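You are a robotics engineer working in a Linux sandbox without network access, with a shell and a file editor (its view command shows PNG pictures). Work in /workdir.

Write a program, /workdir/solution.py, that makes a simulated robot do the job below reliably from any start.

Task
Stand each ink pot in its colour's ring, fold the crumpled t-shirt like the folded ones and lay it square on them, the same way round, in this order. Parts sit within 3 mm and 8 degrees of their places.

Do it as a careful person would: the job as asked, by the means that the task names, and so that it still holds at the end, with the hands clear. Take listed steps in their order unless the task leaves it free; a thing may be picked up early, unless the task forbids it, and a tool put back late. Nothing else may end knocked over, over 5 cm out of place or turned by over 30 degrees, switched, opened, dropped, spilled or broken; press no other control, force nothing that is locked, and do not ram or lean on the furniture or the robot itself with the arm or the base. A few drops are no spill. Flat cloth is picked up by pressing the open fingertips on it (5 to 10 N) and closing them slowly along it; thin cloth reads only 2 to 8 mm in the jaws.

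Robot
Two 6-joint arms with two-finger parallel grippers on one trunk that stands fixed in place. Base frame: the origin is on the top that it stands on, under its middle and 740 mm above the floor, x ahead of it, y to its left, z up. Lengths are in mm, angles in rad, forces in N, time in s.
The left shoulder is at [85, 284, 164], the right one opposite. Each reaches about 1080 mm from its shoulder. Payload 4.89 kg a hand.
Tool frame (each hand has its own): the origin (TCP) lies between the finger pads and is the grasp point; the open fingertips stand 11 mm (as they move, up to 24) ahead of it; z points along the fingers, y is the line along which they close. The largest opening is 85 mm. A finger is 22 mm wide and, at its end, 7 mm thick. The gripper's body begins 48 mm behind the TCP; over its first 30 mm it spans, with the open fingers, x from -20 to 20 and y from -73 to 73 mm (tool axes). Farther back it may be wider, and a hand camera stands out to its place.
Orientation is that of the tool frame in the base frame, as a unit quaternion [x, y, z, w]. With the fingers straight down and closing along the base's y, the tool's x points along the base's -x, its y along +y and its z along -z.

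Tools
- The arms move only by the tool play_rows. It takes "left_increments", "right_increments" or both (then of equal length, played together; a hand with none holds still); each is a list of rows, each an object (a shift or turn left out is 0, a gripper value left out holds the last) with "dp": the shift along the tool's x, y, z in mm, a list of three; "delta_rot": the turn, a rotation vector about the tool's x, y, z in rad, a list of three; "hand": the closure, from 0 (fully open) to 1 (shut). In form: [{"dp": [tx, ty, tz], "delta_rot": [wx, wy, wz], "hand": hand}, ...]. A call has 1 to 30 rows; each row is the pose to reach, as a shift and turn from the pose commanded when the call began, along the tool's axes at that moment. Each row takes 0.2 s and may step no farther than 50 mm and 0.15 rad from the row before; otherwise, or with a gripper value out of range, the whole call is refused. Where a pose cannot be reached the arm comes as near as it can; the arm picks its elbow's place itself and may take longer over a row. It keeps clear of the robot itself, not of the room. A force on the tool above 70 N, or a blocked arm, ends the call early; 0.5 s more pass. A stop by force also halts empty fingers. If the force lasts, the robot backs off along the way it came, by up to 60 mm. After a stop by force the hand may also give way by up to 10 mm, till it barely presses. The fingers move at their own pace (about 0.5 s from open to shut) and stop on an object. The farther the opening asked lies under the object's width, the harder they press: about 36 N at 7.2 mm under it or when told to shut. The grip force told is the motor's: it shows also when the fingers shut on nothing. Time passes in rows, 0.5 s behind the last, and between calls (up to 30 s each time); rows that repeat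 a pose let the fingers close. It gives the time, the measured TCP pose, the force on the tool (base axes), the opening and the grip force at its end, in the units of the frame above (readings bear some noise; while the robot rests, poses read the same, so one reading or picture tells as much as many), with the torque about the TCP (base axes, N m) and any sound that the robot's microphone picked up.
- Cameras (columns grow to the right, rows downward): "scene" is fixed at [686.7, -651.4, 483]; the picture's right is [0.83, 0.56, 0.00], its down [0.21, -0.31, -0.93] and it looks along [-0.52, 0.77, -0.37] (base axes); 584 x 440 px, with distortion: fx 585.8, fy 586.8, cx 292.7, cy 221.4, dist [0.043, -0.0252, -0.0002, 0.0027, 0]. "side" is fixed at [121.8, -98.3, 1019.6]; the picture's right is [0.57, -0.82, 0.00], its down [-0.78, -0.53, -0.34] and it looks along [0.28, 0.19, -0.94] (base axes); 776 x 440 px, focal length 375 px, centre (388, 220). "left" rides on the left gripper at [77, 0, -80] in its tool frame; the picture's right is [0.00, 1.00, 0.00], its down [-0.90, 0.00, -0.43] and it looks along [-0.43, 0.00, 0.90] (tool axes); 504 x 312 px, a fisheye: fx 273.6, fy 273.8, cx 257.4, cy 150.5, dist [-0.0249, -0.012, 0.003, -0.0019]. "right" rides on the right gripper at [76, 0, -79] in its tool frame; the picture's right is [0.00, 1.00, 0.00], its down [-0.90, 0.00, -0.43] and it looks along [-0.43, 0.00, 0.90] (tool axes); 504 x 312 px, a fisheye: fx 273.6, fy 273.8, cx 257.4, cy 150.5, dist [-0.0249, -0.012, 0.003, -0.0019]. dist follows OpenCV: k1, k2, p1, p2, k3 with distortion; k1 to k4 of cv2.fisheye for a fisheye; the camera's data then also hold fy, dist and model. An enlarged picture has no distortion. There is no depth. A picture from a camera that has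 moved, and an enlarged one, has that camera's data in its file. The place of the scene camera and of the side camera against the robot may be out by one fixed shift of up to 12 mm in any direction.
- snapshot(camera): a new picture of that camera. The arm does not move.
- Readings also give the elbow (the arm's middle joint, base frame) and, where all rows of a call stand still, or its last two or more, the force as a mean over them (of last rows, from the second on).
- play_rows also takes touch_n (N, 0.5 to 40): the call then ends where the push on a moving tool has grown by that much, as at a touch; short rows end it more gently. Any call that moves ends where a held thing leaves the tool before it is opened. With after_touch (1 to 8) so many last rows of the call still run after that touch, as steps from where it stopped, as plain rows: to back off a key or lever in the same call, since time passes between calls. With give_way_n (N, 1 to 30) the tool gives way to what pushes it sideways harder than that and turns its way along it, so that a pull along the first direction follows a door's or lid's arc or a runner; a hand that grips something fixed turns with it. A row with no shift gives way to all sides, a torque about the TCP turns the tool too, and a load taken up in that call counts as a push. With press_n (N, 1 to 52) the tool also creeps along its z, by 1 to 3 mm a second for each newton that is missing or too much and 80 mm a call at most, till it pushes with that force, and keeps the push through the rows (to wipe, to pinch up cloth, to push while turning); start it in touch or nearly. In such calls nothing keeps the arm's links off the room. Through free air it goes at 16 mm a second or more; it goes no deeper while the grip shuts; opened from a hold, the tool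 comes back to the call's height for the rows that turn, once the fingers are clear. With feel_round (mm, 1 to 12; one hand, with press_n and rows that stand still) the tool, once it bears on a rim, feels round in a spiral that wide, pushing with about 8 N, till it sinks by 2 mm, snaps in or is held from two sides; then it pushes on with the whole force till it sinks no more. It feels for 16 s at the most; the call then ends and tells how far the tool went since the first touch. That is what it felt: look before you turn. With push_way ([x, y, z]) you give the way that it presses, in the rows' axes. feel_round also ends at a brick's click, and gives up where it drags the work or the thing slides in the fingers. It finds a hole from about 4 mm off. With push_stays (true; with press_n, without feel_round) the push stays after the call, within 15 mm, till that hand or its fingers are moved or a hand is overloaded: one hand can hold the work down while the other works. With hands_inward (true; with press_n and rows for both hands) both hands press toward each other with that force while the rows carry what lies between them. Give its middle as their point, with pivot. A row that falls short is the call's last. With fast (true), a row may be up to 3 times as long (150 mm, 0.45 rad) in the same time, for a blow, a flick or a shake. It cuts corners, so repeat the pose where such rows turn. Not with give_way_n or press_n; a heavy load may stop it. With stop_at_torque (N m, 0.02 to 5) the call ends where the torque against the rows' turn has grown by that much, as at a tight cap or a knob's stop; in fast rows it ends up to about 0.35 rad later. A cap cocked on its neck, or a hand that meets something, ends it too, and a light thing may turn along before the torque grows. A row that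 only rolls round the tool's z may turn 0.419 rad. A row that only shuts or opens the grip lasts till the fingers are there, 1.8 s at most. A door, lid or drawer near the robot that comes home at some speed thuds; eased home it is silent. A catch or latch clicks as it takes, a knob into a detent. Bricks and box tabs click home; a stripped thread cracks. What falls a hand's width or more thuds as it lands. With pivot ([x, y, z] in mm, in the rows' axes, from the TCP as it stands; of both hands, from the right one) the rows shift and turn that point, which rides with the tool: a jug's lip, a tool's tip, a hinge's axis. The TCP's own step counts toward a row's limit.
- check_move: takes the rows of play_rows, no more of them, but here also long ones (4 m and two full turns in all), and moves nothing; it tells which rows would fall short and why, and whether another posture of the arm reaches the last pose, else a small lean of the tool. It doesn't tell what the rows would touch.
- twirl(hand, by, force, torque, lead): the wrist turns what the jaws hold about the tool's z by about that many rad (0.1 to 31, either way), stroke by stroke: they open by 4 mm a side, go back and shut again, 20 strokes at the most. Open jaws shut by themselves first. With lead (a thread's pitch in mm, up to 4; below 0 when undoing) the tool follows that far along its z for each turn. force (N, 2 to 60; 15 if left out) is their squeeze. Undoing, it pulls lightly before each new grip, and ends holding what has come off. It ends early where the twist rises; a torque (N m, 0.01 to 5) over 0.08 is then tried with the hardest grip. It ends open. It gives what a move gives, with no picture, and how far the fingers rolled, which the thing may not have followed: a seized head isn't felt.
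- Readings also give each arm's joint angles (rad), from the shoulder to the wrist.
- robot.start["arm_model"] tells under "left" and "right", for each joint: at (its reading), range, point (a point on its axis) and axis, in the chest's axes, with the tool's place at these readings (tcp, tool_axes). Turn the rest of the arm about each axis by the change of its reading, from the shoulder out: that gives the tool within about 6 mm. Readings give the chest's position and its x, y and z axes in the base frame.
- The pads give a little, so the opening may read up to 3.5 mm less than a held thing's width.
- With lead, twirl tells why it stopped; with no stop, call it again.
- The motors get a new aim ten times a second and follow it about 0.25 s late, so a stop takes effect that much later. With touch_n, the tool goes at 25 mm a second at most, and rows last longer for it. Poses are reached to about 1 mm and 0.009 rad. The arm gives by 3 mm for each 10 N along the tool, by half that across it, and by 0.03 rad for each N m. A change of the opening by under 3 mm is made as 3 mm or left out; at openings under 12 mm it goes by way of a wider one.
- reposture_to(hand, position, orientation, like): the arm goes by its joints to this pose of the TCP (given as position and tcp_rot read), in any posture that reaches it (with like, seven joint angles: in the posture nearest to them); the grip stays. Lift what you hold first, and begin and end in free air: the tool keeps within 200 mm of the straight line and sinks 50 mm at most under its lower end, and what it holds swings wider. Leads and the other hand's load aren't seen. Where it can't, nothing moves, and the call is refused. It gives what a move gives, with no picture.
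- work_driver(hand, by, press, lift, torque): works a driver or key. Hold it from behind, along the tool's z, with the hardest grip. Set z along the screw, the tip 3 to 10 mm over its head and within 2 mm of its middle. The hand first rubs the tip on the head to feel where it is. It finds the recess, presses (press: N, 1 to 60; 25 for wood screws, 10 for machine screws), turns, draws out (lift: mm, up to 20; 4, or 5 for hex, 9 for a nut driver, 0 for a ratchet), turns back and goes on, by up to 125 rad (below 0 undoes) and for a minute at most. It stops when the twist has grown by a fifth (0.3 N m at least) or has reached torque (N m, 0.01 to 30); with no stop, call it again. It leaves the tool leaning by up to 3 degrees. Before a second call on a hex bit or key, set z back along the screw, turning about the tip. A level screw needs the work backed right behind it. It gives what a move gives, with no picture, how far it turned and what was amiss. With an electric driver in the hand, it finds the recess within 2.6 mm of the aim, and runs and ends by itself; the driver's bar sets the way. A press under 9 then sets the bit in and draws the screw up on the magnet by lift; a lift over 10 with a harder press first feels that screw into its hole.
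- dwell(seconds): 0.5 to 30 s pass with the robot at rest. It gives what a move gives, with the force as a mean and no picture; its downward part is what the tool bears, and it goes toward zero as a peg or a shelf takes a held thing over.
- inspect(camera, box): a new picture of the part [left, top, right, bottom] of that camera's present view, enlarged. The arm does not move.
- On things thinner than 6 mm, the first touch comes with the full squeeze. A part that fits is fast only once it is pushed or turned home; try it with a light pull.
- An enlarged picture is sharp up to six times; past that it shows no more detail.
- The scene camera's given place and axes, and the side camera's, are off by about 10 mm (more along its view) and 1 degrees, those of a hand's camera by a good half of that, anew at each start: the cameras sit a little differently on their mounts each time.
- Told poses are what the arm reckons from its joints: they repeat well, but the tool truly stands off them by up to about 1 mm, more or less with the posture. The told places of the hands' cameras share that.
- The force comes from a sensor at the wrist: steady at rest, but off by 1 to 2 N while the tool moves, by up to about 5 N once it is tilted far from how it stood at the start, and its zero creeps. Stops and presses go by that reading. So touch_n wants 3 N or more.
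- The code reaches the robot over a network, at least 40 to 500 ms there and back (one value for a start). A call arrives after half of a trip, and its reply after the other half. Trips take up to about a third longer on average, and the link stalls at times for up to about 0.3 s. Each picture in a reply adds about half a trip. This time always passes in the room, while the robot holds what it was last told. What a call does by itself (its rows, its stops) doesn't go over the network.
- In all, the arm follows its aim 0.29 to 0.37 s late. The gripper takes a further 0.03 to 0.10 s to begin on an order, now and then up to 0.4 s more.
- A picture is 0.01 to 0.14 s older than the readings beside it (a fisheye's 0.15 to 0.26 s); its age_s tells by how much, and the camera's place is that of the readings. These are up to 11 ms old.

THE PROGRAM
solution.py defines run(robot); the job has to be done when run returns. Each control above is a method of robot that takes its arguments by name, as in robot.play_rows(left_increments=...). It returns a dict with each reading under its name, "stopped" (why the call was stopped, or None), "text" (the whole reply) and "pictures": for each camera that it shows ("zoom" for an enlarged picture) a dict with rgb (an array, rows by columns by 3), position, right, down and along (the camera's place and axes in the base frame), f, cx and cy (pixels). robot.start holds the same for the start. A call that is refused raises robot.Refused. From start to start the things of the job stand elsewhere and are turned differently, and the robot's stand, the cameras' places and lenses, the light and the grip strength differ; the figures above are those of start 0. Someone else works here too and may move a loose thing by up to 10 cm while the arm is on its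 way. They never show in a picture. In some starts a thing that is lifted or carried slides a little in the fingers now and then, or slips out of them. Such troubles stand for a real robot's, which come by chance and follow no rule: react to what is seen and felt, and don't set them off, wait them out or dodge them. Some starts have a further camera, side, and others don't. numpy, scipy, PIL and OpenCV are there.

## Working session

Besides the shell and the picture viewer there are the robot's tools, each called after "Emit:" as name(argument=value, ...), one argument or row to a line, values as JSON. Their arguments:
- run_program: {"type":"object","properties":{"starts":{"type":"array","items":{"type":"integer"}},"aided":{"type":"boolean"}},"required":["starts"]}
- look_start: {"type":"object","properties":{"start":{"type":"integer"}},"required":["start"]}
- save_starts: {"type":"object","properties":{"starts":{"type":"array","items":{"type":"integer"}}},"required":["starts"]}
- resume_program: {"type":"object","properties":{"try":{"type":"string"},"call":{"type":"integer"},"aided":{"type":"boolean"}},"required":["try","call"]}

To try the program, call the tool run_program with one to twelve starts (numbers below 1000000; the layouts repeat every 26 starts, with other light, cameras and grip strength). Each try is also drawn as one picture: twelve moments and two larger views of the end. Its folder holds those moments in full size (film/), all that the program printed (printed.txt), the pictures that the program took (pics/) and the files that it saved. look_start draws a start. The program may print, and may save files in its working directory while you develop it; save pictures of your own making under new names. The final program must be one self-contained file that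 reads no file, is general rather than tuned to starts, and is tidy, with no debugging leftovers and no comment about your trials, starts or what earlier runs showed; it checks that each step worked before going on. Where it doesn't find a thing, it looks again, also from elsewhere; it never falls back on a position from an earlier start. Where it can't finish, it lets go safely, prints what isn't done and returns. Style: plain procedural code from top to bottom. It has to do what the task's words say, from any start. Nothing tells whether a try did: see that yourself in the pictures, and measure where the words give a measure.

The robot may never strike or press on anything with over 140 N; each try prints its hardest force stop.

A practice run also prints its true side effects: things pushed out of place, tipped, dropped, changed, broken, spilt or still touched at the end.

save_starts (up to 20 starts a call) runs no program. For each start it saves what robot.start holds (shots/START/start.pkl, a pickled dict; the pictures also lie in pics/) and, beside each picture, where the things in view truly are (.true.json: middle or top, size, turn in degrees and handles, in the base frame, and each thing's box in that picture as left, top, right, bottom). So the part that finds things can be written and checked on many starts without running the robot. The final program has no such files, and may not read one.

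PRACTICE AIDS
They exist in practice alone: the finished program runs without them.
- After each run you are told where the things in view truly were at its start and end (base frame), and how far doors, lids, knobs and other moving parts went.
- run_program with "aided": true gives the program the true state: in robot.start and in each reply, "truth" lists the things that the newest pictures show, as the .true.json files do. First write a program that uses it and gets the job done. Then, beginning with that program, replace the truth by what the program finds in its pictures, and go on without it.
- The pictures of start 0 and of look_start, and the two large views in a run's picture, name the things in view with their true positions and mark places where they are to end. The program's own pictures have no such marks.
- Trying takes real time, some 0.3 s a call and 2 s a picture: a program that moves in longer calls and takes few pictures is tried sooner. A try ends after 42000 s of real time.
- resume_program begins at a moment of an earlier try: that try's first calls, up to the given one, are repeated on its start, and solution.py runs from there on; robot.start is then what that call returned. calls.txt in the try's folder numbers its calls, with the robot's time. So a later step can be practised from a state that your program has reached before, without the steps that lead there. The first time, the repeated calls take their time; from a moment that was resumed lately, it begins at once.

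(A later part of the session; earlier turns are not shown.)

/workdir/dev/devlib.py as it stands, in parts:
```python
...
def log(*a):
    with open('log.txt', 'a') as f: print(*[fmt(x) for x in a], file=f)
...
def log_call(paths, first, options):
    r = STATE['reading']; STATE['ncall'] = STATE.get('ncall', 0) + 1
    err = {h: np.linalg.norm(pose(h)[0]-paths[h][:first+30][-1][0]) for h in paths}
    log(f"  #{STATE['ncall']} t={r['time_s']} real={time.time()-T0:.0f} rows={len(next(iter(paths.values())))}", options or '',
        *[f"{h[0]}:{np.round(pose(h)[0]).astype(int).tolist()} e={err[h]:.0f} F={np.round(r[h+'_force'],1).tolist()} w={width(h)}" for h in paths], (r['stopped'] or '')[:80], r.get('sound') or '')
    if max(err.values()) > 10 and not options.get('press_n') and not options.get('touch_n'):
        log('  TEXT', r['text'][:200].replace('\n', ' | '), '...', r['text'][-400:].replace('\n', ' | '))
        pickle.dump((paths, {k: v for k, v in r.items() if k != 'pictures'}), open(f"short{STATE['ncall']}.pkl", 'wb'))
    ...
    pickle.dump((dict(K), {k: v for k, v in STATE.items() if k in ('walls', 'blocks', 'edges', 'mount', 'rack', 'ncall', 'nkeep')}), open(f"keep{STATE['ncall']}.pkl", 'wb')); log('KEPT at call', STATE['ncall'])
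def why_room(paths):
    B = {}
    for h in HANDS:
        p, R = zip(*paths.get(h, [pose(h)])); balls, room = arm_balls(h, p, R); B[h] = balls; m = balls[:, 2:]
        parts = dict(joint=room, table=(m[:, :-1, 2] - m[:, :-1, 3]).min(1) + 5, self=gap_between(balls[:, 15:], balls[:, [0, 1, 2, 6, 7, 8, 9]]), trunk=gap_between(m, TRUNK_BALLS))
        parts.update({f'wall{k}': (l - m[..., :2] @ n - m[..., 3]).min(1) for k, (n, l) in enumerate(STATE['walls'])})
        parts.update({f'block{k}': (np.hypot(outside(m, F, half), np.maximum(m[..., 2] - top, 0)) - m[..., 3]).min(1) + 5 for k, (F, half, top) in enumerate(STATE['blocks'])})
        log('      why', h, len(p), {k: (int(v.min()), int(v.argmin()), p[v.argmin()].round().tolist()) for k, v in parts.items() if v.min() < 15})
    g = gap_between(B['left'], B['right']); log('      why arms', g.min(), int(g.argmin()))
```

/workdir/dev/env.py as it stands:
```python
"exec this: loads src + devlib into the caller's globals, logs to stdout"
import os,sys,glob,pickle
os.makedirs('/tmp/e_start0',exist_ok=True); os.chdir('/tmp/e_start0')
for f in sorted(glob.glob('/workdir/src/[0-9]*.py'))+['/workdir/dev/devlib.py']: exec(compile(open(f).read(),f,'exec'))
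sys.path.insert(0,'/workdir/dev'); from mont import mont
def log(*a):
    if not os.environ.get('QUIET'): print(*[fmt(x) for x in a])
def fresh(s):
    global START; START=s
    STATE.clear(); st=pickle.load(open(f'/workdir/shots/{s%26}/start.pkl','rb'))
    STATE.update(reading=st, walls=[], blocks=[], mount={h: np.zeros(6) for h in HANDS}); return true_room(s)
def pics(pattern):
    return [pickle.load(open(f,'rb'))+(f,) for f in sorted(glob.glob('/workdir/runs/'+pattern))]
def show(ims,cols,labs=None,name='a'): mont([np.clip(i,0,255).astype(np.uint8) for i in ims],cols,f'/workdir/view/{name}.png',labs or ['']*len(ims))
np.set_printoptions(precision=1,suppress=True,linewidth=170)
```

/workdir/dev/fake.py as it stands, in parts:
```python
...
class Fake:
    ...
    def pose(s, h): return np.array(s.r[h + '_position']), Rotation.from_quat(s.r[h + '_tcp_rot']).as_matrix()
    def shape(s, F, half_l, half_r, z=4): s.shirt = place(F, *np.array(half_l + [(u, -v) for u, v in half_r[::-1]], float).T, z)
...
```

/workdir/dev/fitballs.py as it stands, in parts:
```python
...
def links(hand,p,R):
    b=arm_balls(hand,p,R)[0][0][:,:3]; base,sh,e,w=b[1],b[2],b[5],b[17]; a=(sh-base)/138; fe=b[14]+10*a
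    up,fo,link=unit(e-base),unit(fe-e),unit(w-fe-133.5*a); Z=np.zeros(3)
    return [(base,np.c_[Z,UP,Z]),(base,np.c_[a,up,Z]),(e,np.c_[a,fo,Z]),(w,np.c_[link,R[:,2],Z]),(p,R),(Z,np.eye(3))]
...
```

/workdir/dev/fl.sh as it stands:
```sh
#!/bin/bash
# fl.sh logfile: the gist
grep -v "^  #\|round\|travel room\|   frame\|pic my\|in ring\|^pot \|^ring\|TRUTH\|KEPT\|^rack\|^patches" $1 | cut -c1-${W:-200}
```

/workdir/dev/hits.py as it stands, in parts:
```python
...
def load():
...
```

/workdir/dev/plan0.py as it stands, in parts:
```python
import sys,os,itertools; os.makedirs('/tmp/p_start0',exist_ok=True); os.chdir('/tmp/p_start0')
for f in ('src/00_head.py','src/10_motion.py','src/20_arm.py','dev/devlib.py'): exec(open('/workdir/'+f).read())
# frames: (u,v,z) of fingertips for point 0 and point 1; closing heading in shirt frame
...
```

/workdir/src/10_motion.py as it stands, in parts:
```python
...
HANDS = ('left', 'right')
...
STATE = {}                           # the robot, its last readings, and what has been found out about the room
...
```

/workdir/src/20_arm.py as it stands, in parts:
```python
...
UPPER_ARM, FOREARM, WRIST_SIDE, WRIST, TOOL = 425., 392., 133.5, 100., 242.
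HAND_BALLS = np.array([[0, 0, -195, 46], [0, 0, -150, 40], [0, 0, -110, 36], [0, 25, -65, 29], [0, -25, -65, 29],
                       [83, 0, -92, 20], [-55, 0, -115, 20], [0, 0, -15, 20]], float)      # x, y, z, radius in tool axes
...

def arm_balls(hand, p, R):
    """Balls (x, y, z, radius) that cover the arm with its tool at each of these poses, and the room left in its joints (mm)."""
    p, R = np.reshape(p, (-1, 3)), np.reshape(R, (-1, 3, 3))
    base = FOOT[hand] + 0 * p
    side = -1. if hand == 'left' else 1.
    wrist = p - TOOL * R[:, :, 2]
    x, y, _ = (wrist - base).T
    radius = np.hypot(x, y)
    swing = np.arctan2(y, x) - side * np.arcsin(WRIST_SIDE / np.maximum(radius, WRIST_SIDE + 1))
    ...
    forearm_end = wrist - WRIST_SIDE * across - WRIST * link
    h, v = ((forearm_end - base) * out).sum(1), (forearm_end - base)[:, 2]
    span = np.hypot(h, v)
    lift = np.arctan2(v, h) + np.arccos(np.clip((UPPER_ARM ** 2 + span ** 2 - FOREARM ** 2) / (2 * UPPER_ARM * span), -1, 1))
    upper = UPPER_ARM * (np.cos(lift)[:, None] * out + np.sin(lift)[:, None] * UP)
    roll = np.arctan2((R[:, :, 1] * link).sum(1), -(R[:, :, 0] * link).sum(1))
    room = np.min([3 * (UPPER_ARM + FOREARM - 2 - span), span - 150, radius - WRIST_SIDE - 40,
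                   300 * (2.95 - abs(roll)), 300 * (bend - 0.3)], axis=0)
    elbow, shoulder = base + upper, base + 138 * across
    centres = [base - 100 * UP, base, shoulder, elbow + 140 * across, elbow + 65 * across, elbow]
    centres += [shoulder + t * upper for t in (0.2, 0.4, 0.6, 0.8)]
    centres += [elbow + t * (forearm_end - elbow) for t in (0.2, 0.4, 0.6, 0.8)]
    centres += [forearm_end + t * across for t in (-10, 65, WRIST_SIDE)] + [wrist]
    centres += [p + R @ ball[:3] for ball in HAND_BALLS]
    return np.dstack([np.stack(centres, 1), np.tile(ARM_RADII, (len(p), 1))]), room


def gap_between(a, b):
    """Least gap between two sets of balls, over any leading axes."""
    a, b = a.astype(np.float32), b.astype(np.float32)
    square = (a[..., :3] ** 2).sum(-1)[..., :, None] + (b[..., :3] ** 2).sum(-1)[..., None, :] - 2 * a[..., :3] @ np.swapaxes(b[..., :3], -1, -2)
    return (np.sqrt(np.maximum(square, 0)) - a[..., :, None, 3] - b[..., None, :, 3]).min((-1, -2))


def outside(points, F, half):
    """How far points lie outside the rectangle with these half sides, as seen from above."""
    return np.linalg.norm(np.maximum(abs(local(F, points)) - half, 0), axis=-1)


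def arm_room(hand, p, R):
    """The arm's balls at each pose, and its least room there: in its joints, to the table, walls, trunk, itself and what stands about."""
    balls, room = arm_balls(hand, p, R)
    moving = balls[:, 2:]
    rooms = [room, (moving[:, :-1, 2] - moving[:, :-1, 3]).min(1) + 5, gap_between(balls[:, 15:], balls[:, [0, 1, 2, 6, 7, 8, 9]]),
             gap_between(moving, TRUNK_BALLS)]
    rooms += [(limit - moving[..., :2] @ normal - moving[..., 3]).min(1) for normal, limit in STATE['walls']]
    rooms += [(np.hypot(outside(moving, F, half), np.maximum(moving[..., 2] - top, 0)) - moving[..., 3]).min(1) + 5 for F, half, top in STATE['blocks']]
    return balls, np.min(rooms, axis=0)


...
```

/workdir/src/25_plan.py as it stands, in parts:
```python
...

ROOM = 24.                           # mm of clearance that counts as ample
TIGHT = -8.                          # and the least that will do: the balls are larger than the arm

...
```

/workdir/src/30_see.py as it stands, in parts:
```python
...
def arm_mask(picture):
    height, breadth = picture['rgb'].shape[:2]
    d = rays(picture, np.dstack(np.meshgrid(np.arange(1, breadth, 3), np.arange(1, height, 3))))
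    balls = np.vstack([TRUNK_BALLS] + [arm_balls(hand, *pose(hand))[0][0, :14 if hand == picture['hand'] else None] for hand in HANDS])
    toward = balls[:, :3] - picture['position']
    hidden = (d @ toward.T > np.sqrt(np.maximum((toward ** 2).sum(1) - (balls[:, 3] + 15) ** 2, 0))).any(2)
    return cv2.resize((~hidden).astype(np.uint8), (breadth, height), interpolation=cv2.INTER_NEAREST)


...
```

```bash
cd /workdir; python3 - <<'E'
import re
s=open('src/20_arm.py').read()
a=s.index("HAND_BALLS = "); b=s.index("def arm_balls")
s=s[:a]+'''# Balls (x, y, z, radius) that cover each link in its own axes, with the margin that the robot keeps from itself.
LINKS = [np.array(balls, float) for balls in (
    [(0, 0, -105, 82), (0, 0, 5, 77)],
    [(80, 0, 0, 75), (143, 0, 0, 84), *[(138, y, 0, 56) for y in range(95, 356, 65)], (166, 425, 0, 75), (70, 425, 0, 66)],
    [*[(7, y, 0, 52) for y in range(10, 336, 65)], (2, 392, 0, 60), (64, 392, 0, 42), (126, 392, 0, 52)],
    [(-48, 0, 0, 44), (0, -28, 0, 50), (0, 34, 0, 47)],
    [(0, 0, -160, 42), (0, 0, -110, 34), (0, 48, -59, 24), (0, -48, -59, 24), (83, 0, -102, 23), (-50, 0, -94, 28), (0, 0, -8, 30), (0, 0, 11, 26)])]
SHOULDER_BALLS, WRIST_BALLS, FINGER_BALLS = 2, 20, 29                                   # where these begin among an arm's balls
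TRUNK_BALLS = np.array([(6, 0, 25, 52), (-5, 0, 75, 38), (10, 0, 118, 24), (-70, 0, 118, 32),
                        *[(24 - 0.215 * z, 0, z, 19) for z in range(150, 900, 40)]], float)


'''+s[b:]
a=s.index("    elbow, shoulder = base"); b=s.index("def gap_between")
s=s[:a]+'''    elbow = base + upper
    frames = [(base, np.eye(3)), (base, np.dstack([across, upper / UPPER_ARM])), (elbow, np.dstack([across, (forearm_end - elbow) / FOREARM])),
              (wrist, np.dstack([link, R[:, :, 2]])), (p, R)]
    centres = [origin[:, None] + balls[:, :axes.shape[-1]] @ np.swapaxes(axes, -1, -2) for (origin, axes), balls in zip(frames, LINKS)]
    return np.dstack([np.hstack(centres), np.tile(np.vstack(LINKS)[:, 3], (len(p), 1))]), room


'''+s[b:]
a=s.index("    moving = balls[:, 2:]"); b=s.index("    return balls, np.min(rooms")
s=s[:a]+'''    moving, links = balls[:, SHOULDER_BALLS:], balls[:, SHOULDER_BALLS:FINGER_BALLS]
    rooms = [room, (links[..., 2] - links[..., 3]).min(1) + 12, gap_between(balls[:, WRIST_BALLS:], balls[:, :9]), gap_between(moving, TRUNK_BALLS)]
    rooms += [(limit - moving[..., :2] @ normal - moving[..., 3]).min(1) + 12 for normal, limit in STATE['walls']]
    rooms += [(np.hypot(outside(links, F, half), np.maximum(links[..., 2] - top, 0)) - links[..., 3]).min(1) + 12 for F, half, top in STATE['blocks']]
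'''+s[b:]
open('src/20_arm.py','w').write(s)
s=open('src/30_see.py').read()
s=s.replace("""np.vstack([TRUNK_BALLS] + [arm_balls(hand, *pose(hand))[0][0, :14 if hand == picture['hand'] else None] for hand in HANDS])""",
"""np.vstack([TRUNK_BALLS + [0, 0, 0, 15]] + [arm_balls(hand, *pose(hand))[0][0, :16 if hand == picture['hand'] else None] for hand in HANDS])""").replace("(balls[:, 3] + 15) ** 2","(balls[:, 3] + 10) ** 2")
open('src/30_see.py','w').write(s)
s=open('src/25_plan.py').read()
s=s.replace("ROOM = 24.  ","ROOM = 32.  ").replace("TIGHT = -8.                          # and the least that will do: the balls are larger than the arm","TIGHT = 2.                           # and the least that will do")
open('src/25_plan.py','w').write(s)
s=open('dev/devlib.py').read()
a=s.index("def why_room")
s=s[:a]+'''def why_room(paths):
    B = {}
    for h in HANDS:
        p, R = zip(*paths.get(h, [pose(h)])); balls, room = arm_balls(h, p, R); B[h] = balls; m = balls[:, 2:]; k = balls[:, 2:FINGER_BALLS]
        parts = dict(joint=room, table=(k[..., 2] - k[..., 3]).min(1) + 12, self=gap_between(balls[:, WRIST_BALLS:], balls[:, :9]), trunk=gap_between(m, TRUNK_BALLS))
        parts.update({f'wall{j}': (l - m[..., :2] @ n - m[..., 3]).min(1) + 12 for j, (n, l) in enumerate(STATE['walls'])})
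        parts.update({f'block{j}': (np.hypot(outside(k, F, half), np.maximum(k[..., 2] - top, 0)) - k[..., 3]).min(1) + 12 for j, (F, half, top) in enumerate(STATE['blocks'])})
        low = {k: (int(v.min()), int(v.argmin()), p[v.argmin()].round().tolist()) for k, v in parts.items() if v.min() < 20}
        low and log('      why', h, len(p), low)
    g = gap_between(B['left'], B['right']); g.min() < 20 and log('      why arms', g.min(), int(g.argmin()))
'''
s=s.replace("""F={np.round(r[h+'_force'],1).tolist()} w""","""F={np.round(r[h+'_force'],1).tolist()} {r.get(h+'_torque') if options else ''} w""")
open('dev/devlib.py','w').write(s)
E
cat > /tmp/t.py <<'E'
exec(open('/workdir/dev/env.py').read())
ims=[];labs=[]
for p,r,t,f in pics('030_start6/my/*ring.pkl')+pics('030_start23/my/*ring.pkl')+pics('030_start0/my/*ring.pkl'):
    ims.append(cv2.resize(p['rgb'][60:312,130:390],None,fx=.9,fy=.9)); labs.append(f[18:-9]+' %.1f'%r[p['hand']+'_width'])
show(ims,5,labs)
E
python3 /tmp/t.py; grep -n "ring\|touch_n\|feel" runs/030_start6/log.txt | cut -c1-220 | sed -n 1,60p
```

```text
91:  #22 t=58.7 real=213 rows=4 {'touch_n': 6} r:[433, 44, 42] e=0 F=[-0.1, -0.1, 0.3] w=48.0  
95:  pic my/012_ring call 25
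97:ring 3 [430.3, -175.1] expected [430.6, -175.1]
99:  #27 t=69.0 real=263 rows=7 {'touch_n': 6} r:[431, -176, 86] e=47 F=[0.7, 0.3, 1.4] w=0.0 stopped in row 2 (right hand): the force on the tool changed by as much as was a 
147:  #47 t=104.1 real=400 rows=4 {'touch_n': 6} r:[493, -65, 42] e=1 F=[0.4, -0.9, 0.6] w=48.0  
151:  pic my/022_ring call 50
153:ring 2 [377.0, -174.6] expected [376.6, -174.6]
155:  #52 t=113.8 real=446 rows=6 {'touch_n': 6} r:[377, -174, 47] e=8 F=[0.9, -0.5, 1.9] w=32.0 stopped in row 6 (right hand): the force on the tool changed by as much as was a 
167:  #58 t=124.8 real=486 rows=4 {'touch_n': 6} r:[523, 13, 42] e=1 F=[0.0, 0.4, 0.4] w=48.4  
171:  pic my/025_ring call 61
173:ring 4 [484.8, -174.6] expected [484.6, -175.6]
175:  #63 t=133.9 real=530 rows=5 {'touch_n': 6} r:[485, -175, 47] e=8 F=[0.1, -0.9, 1.7] w=32.0 stopped in row 5 (right hand): the force on the tool changed by as much as was a 
187:  #69 t=148.0 real=584 rows=4 {'touch_n': 6} l:[181, -20, 43] e=1 F=[-0.4, 0.2, 0.4] w=48.4  
191:  pic my/028_ring call 72
193:ring 0 [268.0, -174.6] expected [268.6, -173.6]
195:  #74 t=158.5 real=636 rows=6 {'touch_n': 6} l:[269, -174, 48] e=9 F=[-0.5, 0.5, 2.8] w=32.0 stopped in row 6 (left hand): the force on the tool changed by as much as was as 
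207:  #80 t=169.1 real=677 rows=4 {'touch_n': 6} l:[182, -76, 42] e=0 F=[-0.6, 0.6, 1.0] w=48.4  
211:  pic my/031_ring call 83
213:ring 1 [322.3, -174.7] expected [322.6, -174.1]
215:  #85 t=179.2 real=729 rows=6 {'touch_n': 6} l:[322, -175, 47] e=8 F=[-0.3, 0.2, 1.1] w=31.6 stopped in row 6 (left hand): the force on the tool changed by as much as was as 
221:  in ring? 99.8 [1.8, 2.8] 40.0
223:  in ring? 100.0 [-1.3, 0.8] 93.3
225:  in ring? 100.0 [-0.6, 0.9] 76.7
227:  in ring? 74.6 [3.9, -6.0] 55.0
229:  in ring? 100.0 [-2.0, 0.6] 90.0
234:  in ring? 83.6 [3.3, -1.2] 88.3
236:  in ring? 99.8 [2.2, -1.7] 100.0
238:  in ring? 99.8 [2.5, -0.9] 88.3
240:  in ring? 76.1 [-4.7, -5.9] 56.7
242:  in ring? 100.0 [1.5, -1.1] 63.3
282:  in ring? 99.2 [3.4, 2.8] 75.0
284:  in ring? 100.0 [-0.8, 0.9] 88.3
286:  in ring? 100.0 [0.9, 5.2] 68.3
288:  in ring? 76.3 [3.9, -5.3] 51.7
290:  in ring? 100.0 [-1.7, 0.8] 91.7
295:  in ring? 82.5 [3.5, -1.1] 88.3
297:  in ring? 99.8 [2.4, -1.7] 96.7
299:  in ring? 99.8 [2.7, -0.8] 93.3
301:  in ring? 76.1 [-4.7, -5.7] 56.7
303:  in ring? 100.0 [1.7, -1.1] 65.0
```

View /workdir/view/a.png

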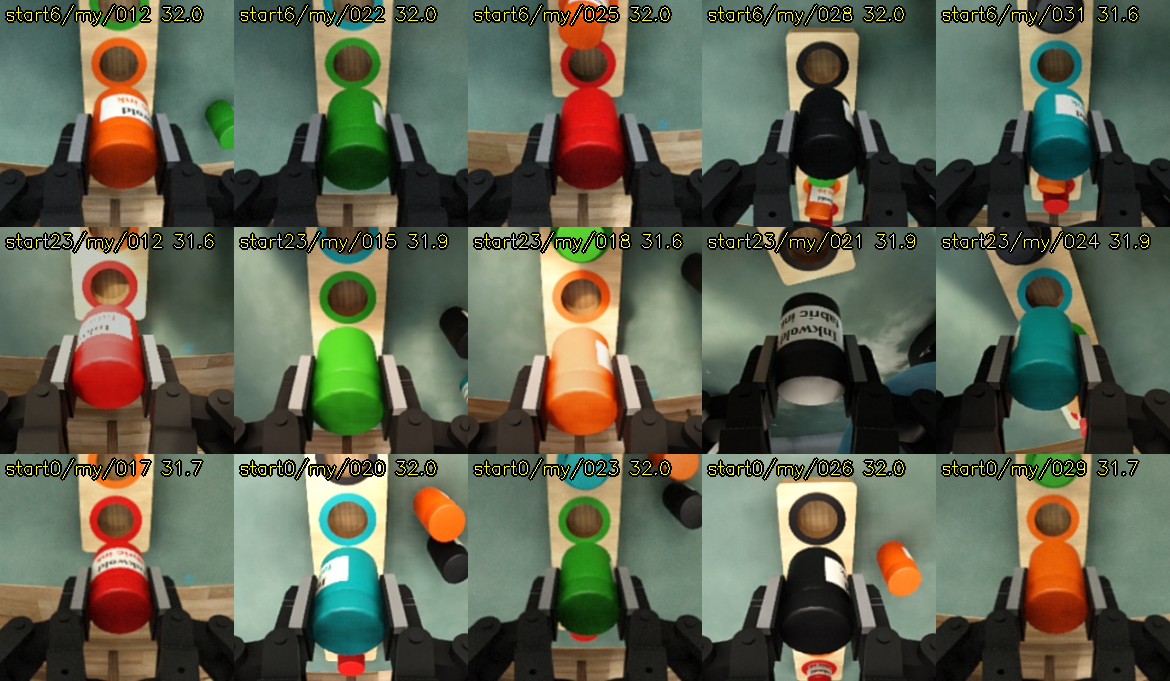

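```bash
cd /workdir; sed -n 91,101p runs/030_start6/log.txt | cut -c1-330; echo; grep -n -B8 -A22 "held thing left" runs/030_start0/log.txt | grep -v round | cut -c1-250; grep -h "held thing" runs/0*/log.txt | cut -c1-200 | head -20; grep -l "held thing" runs/0*/log.txt runs/0*/printed.txt
```

```text
  #22 t=58.7 real=213 rows=4 {'touch_n': 6} r:[433, 44, 42] e=0 F=[-0.1, -0.1, 0.3] w=48.0  
  #23 t=61.0 real=222 rows=1  r:[433, 44, 42] e=0 F=[-0.4, -0.3, 0.3] w=32.0  
   travel room 48.1
  #24 t=64.5 real=237 rows=7  l:[427, 729, 260] e=1 F=[0.3, -0.2, 0.0] w=85.2 r:[430, -175, 134] e=1 F=[1.0, 0.1, -0.5] w=32.0  
  pic my/012_ring call 25
   round [430.3, -175.1] grow -3.9 share 88.3
ring 3 [430.3, -175.1] expected [430.6, -175.1]
  #26 t=67.6 real=255 rows=3  r:[431, -176, 86] e=9 F=[-1.4, 2.0, 9.7] w=0.0 stopped in row 3 (right hand): the held thing left the tool; the commanded pose  
  #27 t=69.0 real=263 rows=7 {'touch_n': 6} r:[431, -176, 86] e=47 F=[0.7, 0.3, 1.4] w=0.0 stopped in row 2 (right hand): the force on the tool changed by as much as was a 
  #28 t=71.0 real=270 rows=2  r:[432, -177, 125] e=1 F=[0.6, -0.2, -0.4] w=48.0  
   travel room 47.7

89-pot 3 [257.2, -72.9] truth [-0.2, -1.1]
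90-  #25 t=51.5 real=192 rows=4  r:[257, -73, 82] e=1 F=[-0.4, 0.0, 1.4] w=48.1  
91-  pic my/013_pot call 26
93-pot 3 [257.2, -72.6] truth [-0.2, -1.4]
94-  #27 t=54.5 real=201 rows=4 {'touch_n': 6} r:[257, -72, 43] e=1 F=[-0.2, 0.0, 0.6] w=48.1  
95-  #28 t=56.5 real=208 rows=1  r:[257, -72, 43] e=0 F=[-0.4, -0.3, 1.1] w=31.7  
96-   travel room 39.5
97:  #29 t=58.4 real=217 rows=6  l:[476, 661, 260] e=1 F=[0.2, 0.2, 0.0] w=85.3 r:[412, -158, 132] e=25 F=[-0.4, 0.4, 0.4] w=0.0 stopped in row 6 (right hand): the held thing left the tool; the commanded pose  
98:  TEXT time_s: 58.4 | left_position: [476.4, 660.6, 260.4] | left_tcp_rot: [-0.259, 0.966, 0.003, -0.001] | left_force: [0.2, 0.2, 0.0] | left_torque: [-0.02, 0.02, 0.01] | left_width: 85.3 | left_finger_force: 0.0 | left ... , 0.0, 2.173, 2.147, 
99-  #30 t=60.1 real=222 rows=2  r:[412, -158, 132] e=0 F=[0.1, -0.3, 1.1] w=48.1  
100-   travel room 87.9
101-  #31 t=62.1 real=227 rows=5  l:[475, 660, 260] e=1 F=[0.8, -0.1, 0.2] w=85.3 r:[422, -140, 304] e=0 F=[-1.0, 0.6, 0.4] w=85.3  
102-  pic my/014_search call 32
106-pot plan [[1.8, 'r'], [37.8, 'r'], [37.8, 'r'], [28.7, 'l'], [64.7, 'l'], [64.7, 'l']]
107-   travel room 90.4
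108-  #33 t=64.4 real=234 rows=5  l:[476, 660, 260] e=1 F=[0.4, -0.2, 0.2] w=85.3 r:[440, -78, 125] e=1 F=[0.2, 0.2, 1.0] w=48.1  
109-  pic my/015_pot call 34
111-pot 4 [436.7, -80.7] truth [-0.7, -1.3]
112-  #35 t=66.3 real=241 rows=4  r:[437, -81, 82] e=0 F=[-0.2, -0.3, 0.8] w=48.1  
113-  pic my/016_pot call 36
115-pot 4 [436.9, -80.6] truth [-0.9, -1.4]
116-  #37 t=69.3 real=253 rows=4 {'touch_n': 6} r:[437, -80, 43] e=1 F=[-0.5, -0.3, 1.4] w=48.1  
117-  #38 t=71.3 real=261 rows=1  r:[437, -81, 43] e=0 F=[-0.7, 0.4, 1.0] w=31.7  
118-   travel room 90.7
119-  #39 t=73.0 real=270 rows=4  l:[476, 660, 260] e=1 F=[0.3, 0.4, 0.4] w=85.3 r:[485, -174, 135] e=0 F=[-0.1, -0.2, 0.2] w=31.7  
120-  pic my/017_ring call 40
  #12 t=39.8 real=173 rows=13  r:[269, -3, 124] err=209.3 F=[0.1, -0.6, 0.0] w=0.0 g=21.0 stopped in row 7 (right hand): the held thing left the tool; the commanded pose is now the 
  #14 t=40.1 real=190 rows=13  r:[433, -31, 125] err=152.4 F=[0.7, 0.0, -0.2] w=0.0 g=18.5 stopped in row 8 (right hand): the held thing left the tool; the commanded pose is now the 
  #77 t=67.8 real=467 rows=12  l:[386, 348, 158] err=240.5 F=[0.5, 0.2, -1.0] w=0.0 g=0.1 r:[397, 4, 161] err=239.6 F=[0.5, 0.4, -0.9] w=1.5 g=21.2 stopped in row 7 (left hand): the held thing left th
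  #29 t=58.4 real=217 rows=6  l:[476, 661, 260] e=1 F=[0.2, 0.2, 0.0] w=85.3 r:[412, -158, 132] e=25 F=[-0.4, 0.4, 0.4] w=0.0 stopped in row 6 (right hand): the held thing left the tool; the commanded
  TEXT time_s: 58.4 | left_position: [476.4, 660.6, 260.4] | left_tcp_rot: [-0.259, 0.966, 0.003, -0.001] | left_force: [0.2, 0.2, 0.0] | left_torque: [-0.02, 0.02, 0.01] | left_width: 85.3 | left_fin
  #26 t=67.6 real=255 rows=3  r:[431, -176, 86] e=9 F=[-1.4, 2.0, 9.7] w=0.0 stopped in row 3 (right hand): the held thing left the tool; the commanded pose  
runs/006_start17/log.txt
runs/006_start6/log.txt
runs/019_start79/log.txt
runs/030_start0/log.txt
runs/030_start6/log.txt
```

```bash
cd /workdir; grep -n "touch_n\|feel_round\|^ring\|^pot [0-9]" runs/030_start{0,17,23}/log.txt | cut -c6-200 | sed 's/stopped in row.*//' | head -120
```

```text
030_start0/log.txt:78:pot 4 [502.5, -10.2] truth [-0.5, -1.8]
030_start0/log.txt:82:pot 4 [439.8, -77.8] truth [-3.8, -4.2]
030_start0/log.txt:89:pot 3 [257.2, -72.9] truth [-0.2, -1.1]
030_start0/log.txt:93:pot 3 [257.2, -72.6] truth [-0.2, -1.4]
030_start0/log.txt:94:  #27 t=54.5 real=201 rows=4 {'touch_n': 6} r:[257, -72, 43] e=1 F=[-0.2, 0.0, 0.6] w=48.1  
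030_start0/log.txt:111:pot 4 [436.7, -80.7] truth [-0.7, -1.3]
030_start0/log.txt:115:pot 4 [436.9, -80.6] truth [-0.9, -1.4]
030_start0/log.txt:116:  #37 t=69.3 real=253 rows=4 {'touch_n': 6} r:[437, -80, 43] e=1 F=[-0.5, -0.3, 1.4] w=48.1  
030_start0/log.txt:122:ring 4 [485.5, -174.3] expected [485.2, -173.8]
030_start0/log.txt:124:  #42 t=77.1 real=293 rows=6 {'touch_n': 6} r:[486, -174, 48] e=9 F=[-0.4, -0.1, 1.7] w=31.7 
030_start0/log.txt:131:pot 1 [393.4, 12.6] truth [-0.4, -0.6]
030_start0/log.txt:135:pot 1 [392.9, 12.8] truth [0.1, -0.8]
030_start0/log.txt:136:  #48 t=87.9 real=334 rows=4 {'touch_n': 6} l:[393, 13, 42] e=1 F=[0.4, 0.2, 0.4] w=48.4  
030_start0/log.txt:142:ring 1 [323.1, -173.8] expected [323.2, -174.2]
030_start0/log.txt:144:  #53 t=96.1 real=375 rows=6 {'touch_n': 6} l:[323, -174, 47] e=8 F=[0.0, 0.1, 1.3] w=32.0 
030_start0/log.txt:151:pot 2 [317.8, -0.6] truth [0.2, -1.4]
030_start0/log.txt:155:pot 2 [317.6, -0.7] truth [0.4, -1.3]
030_start0/log.txt:156:  #59 t=108.0 real=419 rows=4 {'touch_n': 6} r:[318, -1, 42] e=0 F=[-0.8, -0.7, 1.0] w=48.4  
030_start0/log.txt:162:ring 2 [377.3, -173.9] expected [377.2, -174.1]
030_start0/log.txt:164:  #64 t=116.2 real=458 rows=5 {'touch_n': 6} r:[377, -174, 47] e=8 F=[-0.6, -0.5, 1.7] w=32.0 
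030_start0/log.txt:171:pot 0 [355.5, -81.3] truth [1.5, -0.7]
030_start0/log.txt:175:pot 0 [356.2, -81.0] truth [0.8, -1.0]
030_start0/log.txt:176:  #70 t=127.5 real=501 rows=4 {'touch_n': 6} l:[356, -81, 42] e=0 F=[0.3, 0.3, 0.7] w=48.4  
030_start0/log.txt:182:ring 0 [268.6, -173.4] expected [269.2, -174.3]
030_start0/log.txt:184:  #75 t=135.6 real=543 rows=6 {'touch_n': 6} l:[269, -174, 47] e=8 F=[0.1, 0.0, 1.0] w=32.0 
030_start0/log.txt:191:pot 3 [314.7, -98.6] truth [0.3, -1.4]
030_start0/log.txt:195:pot 3 [314.2, -98.5] truth [0.8, -1.5]
030_start0/log.txt:196:  #81 t=148.4 real=590 rows=4 {'touch_n': 6} r:[315, -98, 42] e=1 F=[0.1, -0.3, 1.2] w=48.4  
030_start0/log.txt:202:ring 3 [430.6, -173.5] expected [431.2, -174.0]
030_start0/log.txt:204:  #86 t=157.5 real=635 rows=5 {'touch_n': 6} r:[431, -174, 60] e=21 F=[-0.3, 0.3, 0.4] w=31.7 
030_start0/log.txt:205:  #87 t=176.2 real=756 rows=3 {'press_n': 10, 'feel_round': 7, 'push_way': [0.0, 0.0, 1.0]} r:[436, -168, 48] e=14 F=[-5.6, 5.8, 7.3] w=31.7  
030_start17/log.txt:86:pot 1 [192.8, -176.8] truth [0.2, -0.2]
030_start17/log.txt:90:pot 1 [193.5, -176.4] truth [-0.5, -0.6]
030_start17/log.txt:91:  #22 t=52.7 real=199 rows=4 {'touch_n': 6} l:[193, -176, 42] e=0 F=[0.2, 0.3, -0.1] w=48.3  
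030_start17/log.txt:97:ring 1 [322.1, -174.2] expected [323.2, -175.0]
030_start17/log.txt:99:  #27 t=60.6 real=232 rows=6 {'touch_n': 6} l:[322, -174, 50] e=11 F=[-0.4, 0.1, 0.7] w=32.0 
030_start17/log.txt:106:pot 0 [351.8, 0.8] truth [1.2, -0.8]
030_start17/log.txt:110:pot 0 [351.5, 0.8] truth [1.5, -0.8]
030_start17/log.txt:111:  #33 t=69.8 real=268 rows=4 {'touch_n': 6} l:[351, 1, 42] e=1 F=[0.1, 0.2, -0.1] w=48.3  
030_start17/log.txt:117:ring 0 [268.0, -173.3] expected [269.2, -175.6]
030_start17/log.txt:119:  #38 t=78.2 real=313 rows=6 {'touch_n': 6} l:[268, -174, 59] e=20 F=[0.1, -0.1, -1.1] w=31.7 
030_start17/log.txt:120:  #39 t=96.5 real=421 rows=3 {'press_n': 10, 'feel_round': 7, 'push_way': [0.0, 0.0, 1.0]} l:[266, -180, 47] e=13 F=[5.8, -0.7, 8.1] w=31.7  
030_start17/log.txt:127:pot 2 [263.9, 7.3] truth [-0.9, -0.3]
030_start17/log.txt:131:pot 2 [263.6, 7.4] truth [-0.6, -0.4]
030_start17/log.txt:132:  #45 t=110.7 real=472 rows=4 {'touch_n': 6} r:[264, 8, 42] e=1 F=[0.7, -0.6, 0.5] w=48.0  
030_start17/log.txt:138:ring 2 [377.7, -179.9] expected [377.2, -174.5]
030_start17/log.txt:140:  #50 t=120.4 real=517 rows=6 {'touch_n': 6} r:[378, -180, 47] e=8 F=[0.9, 0.1, 0.7] w=32.0 
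030_start17/log.txt:148:pot 3 [404.5, -102.9] truth [-0.5, -1.1]
030_start17/log.txt:153:pot 3 [404.7, -102.6] truth [-0.7, -1.4]
030_start17/log.txt:154:  #56 t=130.6 real=556 rows=4 {'touch_n': 6} r:[405, -103, 42] e=0 F=[0.5, 0.1, 0.8] w=48.8  
030_start17/log.txt:160:ring 3 [431.5, -180.2] expected [431.2, -174.0]
030_start17/log.txt:162:  #61 t=138.7 real=596 rows=5 {'touch_n': 6} r:[432, -180, 60] e=21 F=[0.0, -0.5, 0.3] w=31.7 
030_start17/log.txt:163:  #62 t=157.0 real=716 rows=3 {'press_n': 10, 'feel_round': 7, 'push_way': [0.0, 0.0, 1.0]} r:[432, -186, 47] e=14 F=[7.1, 0.1, 6.2] w=31.7  
030_start17/log.txt:170:pot 4 [462.3, -57.5] truth [-1.3, -0.5]
030_start17/log.txt:174:pot 4 [462.5, -57.5] truth [-1.5, -0.5]
030_start17/log.txt:175:  #68 t=167.2 real=758 rows=4 {'touch_n': 6} r:[463, -58, 42] e=1 F=[-0.5, -0.5, 0.6] w=48.3  
030_start17/log.txt:181:ring 4 [490.3, -179.2] expected [485.2, -173.5]
030_start17/log.txt:194:ring 4 [485.5, -186.5] expected [485.3, -185.9]
030_start17/log.txt:196:  #77 t=185.4 real=861 rows=5 {'touch_n': 6} r:[486, -187, 46] e=8 F=[-0.2, 0.0, 1.4] w=31.7 
030_start23/log.txt:92:pot 4 [97.2, -191.0] truth [-1.2, 2.0]
030_start23/log.txt:96:pot 4 [96.6, -190.9] truth [-0.6, 1.9]
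030_start23/log.txt:97:  #25 t=56.8 real=206 rows=4 {'touch_n': 6} l:[97, -191, 42] e=0 F=[-0.1, -0.4, 0.9] w=48.4  
030_start23/log.txt:104:ring 4 [485.7, -275.3] expected [485.4, -275.9]
030_start23/log.txt:106:  #31 t=74.2 real=292 rows=6 {'touch_n': 6} l:[486, -276, 47] e=8 F=[1.2, -0.9, 1.5] w=31.6 
030_start23/log.txt:113:pot 2 [269.9, -68.3] truth [-0.9, 0.3]
030_start23/log.txt:117:pot 2 [269.6, -68.3] truth [-0.6, 0.3]
030_start23/log.txt:118:  #37 t=85.6 real=336 rows=4 {'touch_n': 6} r:[270, -68, 41] e=1 F=[-0.1, 0.5, 0.5] w=48.0  
030_start23/log.txt:124:ring 2 [376.4, -275.9] expected [377.4, -275.8]
030_start23/log.txt:126:  #42 t=93.9 real=377 rows=5 {'touch_n': 6} r:[377, -276, 47] e=8 F=[0.6, 0.4, 0.9] w=31.9 
030_start23/log.txt:135:pot 3 [386.6, -39.7] truth [-0.6, 0.7]
030_start23/log.txt:140:pot 3 [386.5, -39.5] truth [-0.5, 0.5]
030_start23/log.txt:141:  #48 t=104.0 real=416 rows=4 {'touch_n': 6} r:[386, -39, 42] e=1 F=[-0.1, 0.3, 0.7] w=48.7  
030_start23/log.txt:147:ring 3 [430.4, -276.2] expected [431.4, -275.8]
030_start23/log.txt:149:  #53 t=112.1 real=455 rows=5 {'touch_n': 6} r:[431, -277, 60] e=21 F=[0.1, 0.1, -0.5] w=31.6 
030_start23/log.txt:150:  #54 t=130.4 real=562 rows=3 {'press_n': 10, 'feel_round': 7, 'push_way': [0.0, 0.0, 1.0]} r:[437, -277, 47] e=14 F=[-1.8, 6.5, 7.3] w=31.6  
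030_start23/log.txt:157:pot 0 [407.2, -168.7] truth [-0.2, 1.7]
030_start23/log.txt:161:pot 0 [407.5, -168.2] truth [-0.5, 1.2]
030_start23/log.txt:162:  #60 t=143.2 real=607 rows=4 {'touch_n': 6} l:[408, -168, 42] e=0 F=[-0.1, -0.9, 0.7] w=48.4  
030_start23/log.txt:168:ring 0 [274.6, -272.5] expected [269.4, -275.7]
030_start23/log.txt:170:  #65 t=152.5 real=654 rows=5 {'touch_n': 6} l:[274, -273, 59] e=20 F=[0.2, -0.7, -0.1] w=31.9 
030_start23/log.txt:171:  #66 t=170.7 real=772 rows=3 {'press_n': 10, 'feel_round': 7, 'push_way': [0.3, 0.0, 1.0]} l:[274, -279, 47] e=14 F=[7.3, -0.7, 7.3] w=31.9  
030_start23/log.txt:179:pot 1 [497.9, -120.9] truth [0.1, 0.9]
030_start23/log.txt:183:pot 1 [498.4, -121.0] truth [-0.4, 1.0]
030_start23/log.txt:184:  #72 t=183.5 real=823 rows=4 {'touch_n': 6} l:[498, -122, 41] e=1 F=[0.6, -1.4, 1.5] w=48.7  
030_start23/log.txt:190:ring 1 [330.2, -280.2] expected [323.4, -275.8]
030_start23/log.txt:192:  #77 t=191.8 real=866 rows=5 {'touch_n': 6} l:[330, -281, 46] e=7 F=[0.0, -0.8, 1.6] w=31.9 
```

```bash
cd /workdir; dev/fl.sh runs/030_start0/log.txt | tail -22; grep -n "   frame" runs/030_start0/log.txt | tail -34 | cut -c1-120; python3 - <<'E'
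import json,glob,numpy as np
for n in range(26):
    T={}
    for f in glob.glob(f'/workdir/shots/{n}/pics/*.true.json'):
        for t in json.load(open(f))['things']: T[t['name']]=t
    t=T.get('crumpled cream t-shirt'); r=T.get('ink pot rack')
    oc=t and np.array(t['own_corners']); 
    print(n, r and r['centre'][:2], t and (t['centre'][:2], int(np.degrees(np.arctan2(*(oc[3]-oc[2])[1::-1])))))
E
```

```text
edges [[0.0, 572.0], [90.0, 836.0]] walls [[180.0, 165.0], [90.0, 836.0]]
edges [[0.0, 572.0], [90.0, 828.0]] walls [[180.0, 165.0], [90.0, 828.0]]
mount right [5.9, -0.8, -13.9] [2.6, 5.1, 0.2] rms x10 0.7 [5, 5, 4]
mount left [-0.2, 0.7, 7.3] [-0.5, -3.8, 4.0] rms x10 0.7 [5, 4, 4]
colours x10 [[0.0, -0.0], [-10.0, 0.1], [-6.1, -8.0], [4.8, -8.8], [9.9, -1.3]] pots {0: [356.2, -80.2], 1: [393.4, 11.8], 2: [317.7, -0.7], 3: [256.8, -72.6], 4: [502.2, -9.7]}
  TEXT time_s: 58.4 | left_position: [476.4, 660.6, 260.4] | left_tcp_rot: [-0.259, 0.966, 0.003, -0.001] | left_force: [0.2, 0.2, 0.0] | left_torque: [-0.02, 0.02, 0.01] | left_width: 85.3 | left_fin
POTS MISSING 0
look left 0.0 [364.2, 100.0]
pile [362.7, 615.9, 0.9] [217.1, 181.2] scoops [-0.9, 10.0] votes x10 -22.8
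look left 0.0 [417.0, 100.0]
BEST [374.1, [355.0, 110.0, 90.0]] of 216
BEST [184.2, [355.0, 65.0, 90.0]] of 1308
plan 64.9 {'right': [[288, 312, 27, 27, 14], [158, 185, 35, -15, 0]], 'left': [[383, 108, 27, -19, 2], [558, 185, 36, 0, 0]]}
      why left 43 {}
      why right 43 {}
      why arms 25.3 12
      why left 68 {}
      why right 68 {}
      why arms -29.7 43
GAVE UP the arms have no room to get where they have to
245:   frame [355.0, 110.0, 90.0] [178.2, 52.9, 62.1, 70.9, 10.0]
246:   frame [340.0, 140.0, 30.0] [111.4, 130.9, 130.0, 11.7, 0]
247:   frame [325.0, 95.0, 20.0] [111.5, 125.5, 155.1, 0, 0]
248:   frame [340.0, 95.0, 0.0] [104.5, 141.1, 146.5, 0, 0]
249:   frame [340.0, 200.0, 30.0] [126.7, 188.0, 77.4, 0, 0]
250:   frame [325.0, 170.0, 20.0] [127.1, 182.4, 82.5, 0, 0]
251:   frame [355.0, 155.0, -90.0] [103.5, 59.8, 228.8, 0, 0]
252:   frame [340.0, 140.0, 80.0] [196.2, 55.5, 62.9, 69.5, 0]
253:   frame [355.0, 200.0, -100.0] [164.7, 64.7, 79.4, 10.0, 65.2]
254:   frame [340.0, 155.0, 0.0] [100.6, 171.8, 119.7, 0, 0]
255:   frame [310.0, 125.0, 10.0] [108.1, 196.3, 87.7, 0, 0]
256:   frame [355.0, 260.0, -90.0] [161.4, 73.8, 77.3, 10.0, 61.6]
257:   frame [325.0, 170.0, 50.0] [139.1, 113.6, 112.5, 18.8, 0]
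258:   frame [295.0, 215.0, -130.0] [389.1, 0, 0, 0, 0]
259:   frame [325.0, 230.0, -110.0] [155.4, 81.5, 101.0, 10.0, 36.1]
260:   frame [340.0, 200.0, 80.0] [225.4, 68.6, 67.0, 23.0, 0]
262:   frame [355.0, 65.0, 90.0] [125.9, 58.3]
263:   frame [415.0, 95.0, 0.0] [63.8, 145.1]
264:   frame [415.0, 155.0, 0.0] [58.5, 158.6]
265:   frame [370.0, 80.0, 10.0] [69.5, 155.2]
266:   frame [355.0, 110.0, 100.0] [156.7, 52.0]
267:   frame [355.0, -400.0, 90.0] [106.0, 132.2]
268:   frame [415.0, 215.0, 0.0] [56.6, 175.5]
269:   frame [415.0, 290.0, 0.0] [52.3, 159.1]
270:   frame [325.0, 95.0, 80.0] [142.9, 55.8]
271:   frame [385.0, 140.0, 10.0] [66.6, 158.2]
272:   frame [355.0, 110.0, 0.0] [76.0, 156.2]
273:   frame [355.0, 155.0, 90.0] [211.3, 0]
274:   frame [295.0, 65.0, 90.0] [179.0, 49.1]
275:   frame [310.0, 80.0, 10.0] [87.6, 142.6]
276:   frame [400.0, 95.0, -180.0] [226.2, 0]
277:   frame [400.0, 290.0, -180.0] [226.2, 0]
0 [377.0, -175.0] ([307.0, 216.0], -65)
1 None ([588.0, 244.0], -90)
2 [532.0, 211.0] ([760.0, 542.0], -133)
3 [327.0, -325.0] ([311.0, 59.0], -66)
4 [377.0, -175.0] ([376.0, 238.0], -49)
5 [327.0, -225.0] ([310.0, 234.0], -64)
6 [377.0, -175.0] ([264.0, 187.0], -61)
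7 [377.0, -175.0] ([348.0, 258.0], -80)
8 [377.0, -175.0] ([341.0, 282.0], -53)
9 [214.0, -107.0] ([471.0, 140.0], -107)
10 [377.0, -175.0] ([283.0, 226.0], -71)
11 [532.0, 211.0] ([741.0, 590.0], -104)
12 [567.0, 246.0] ([820.0, 580.0], -115)
13 [377.0, -175.0] ([403.0, 206.0], -68)
14 [567.0, 246.0] ([859.0, 616.0], -92)
15 [532.0, 211.0] ([811.0, 475.0], -101)
16 [567.0, 246.0] ([786.0, 598.0], -113)
17 [377.0, -175.0] ([285.0, 241.0], -41)
18 [377.0, -175.0] ([360.0, 279.0], -46)
19 [377.0, -175.0] ([380.0, 279.0], -84)
20 [377.0, -175.0] ([311.0, 270.0], -56)
21 [532.0, 211.0] ([759.0, 536.0], -102)
22 [277.0, -175.0] ([276.0, 185.0], -67)
23 [377.0, -275.0] ([381.0, 141.0], -71)
24 [327.0, -225.0] ([345.0, 209.0], -87)
25 None ([221.0, 211.0], -65)
```

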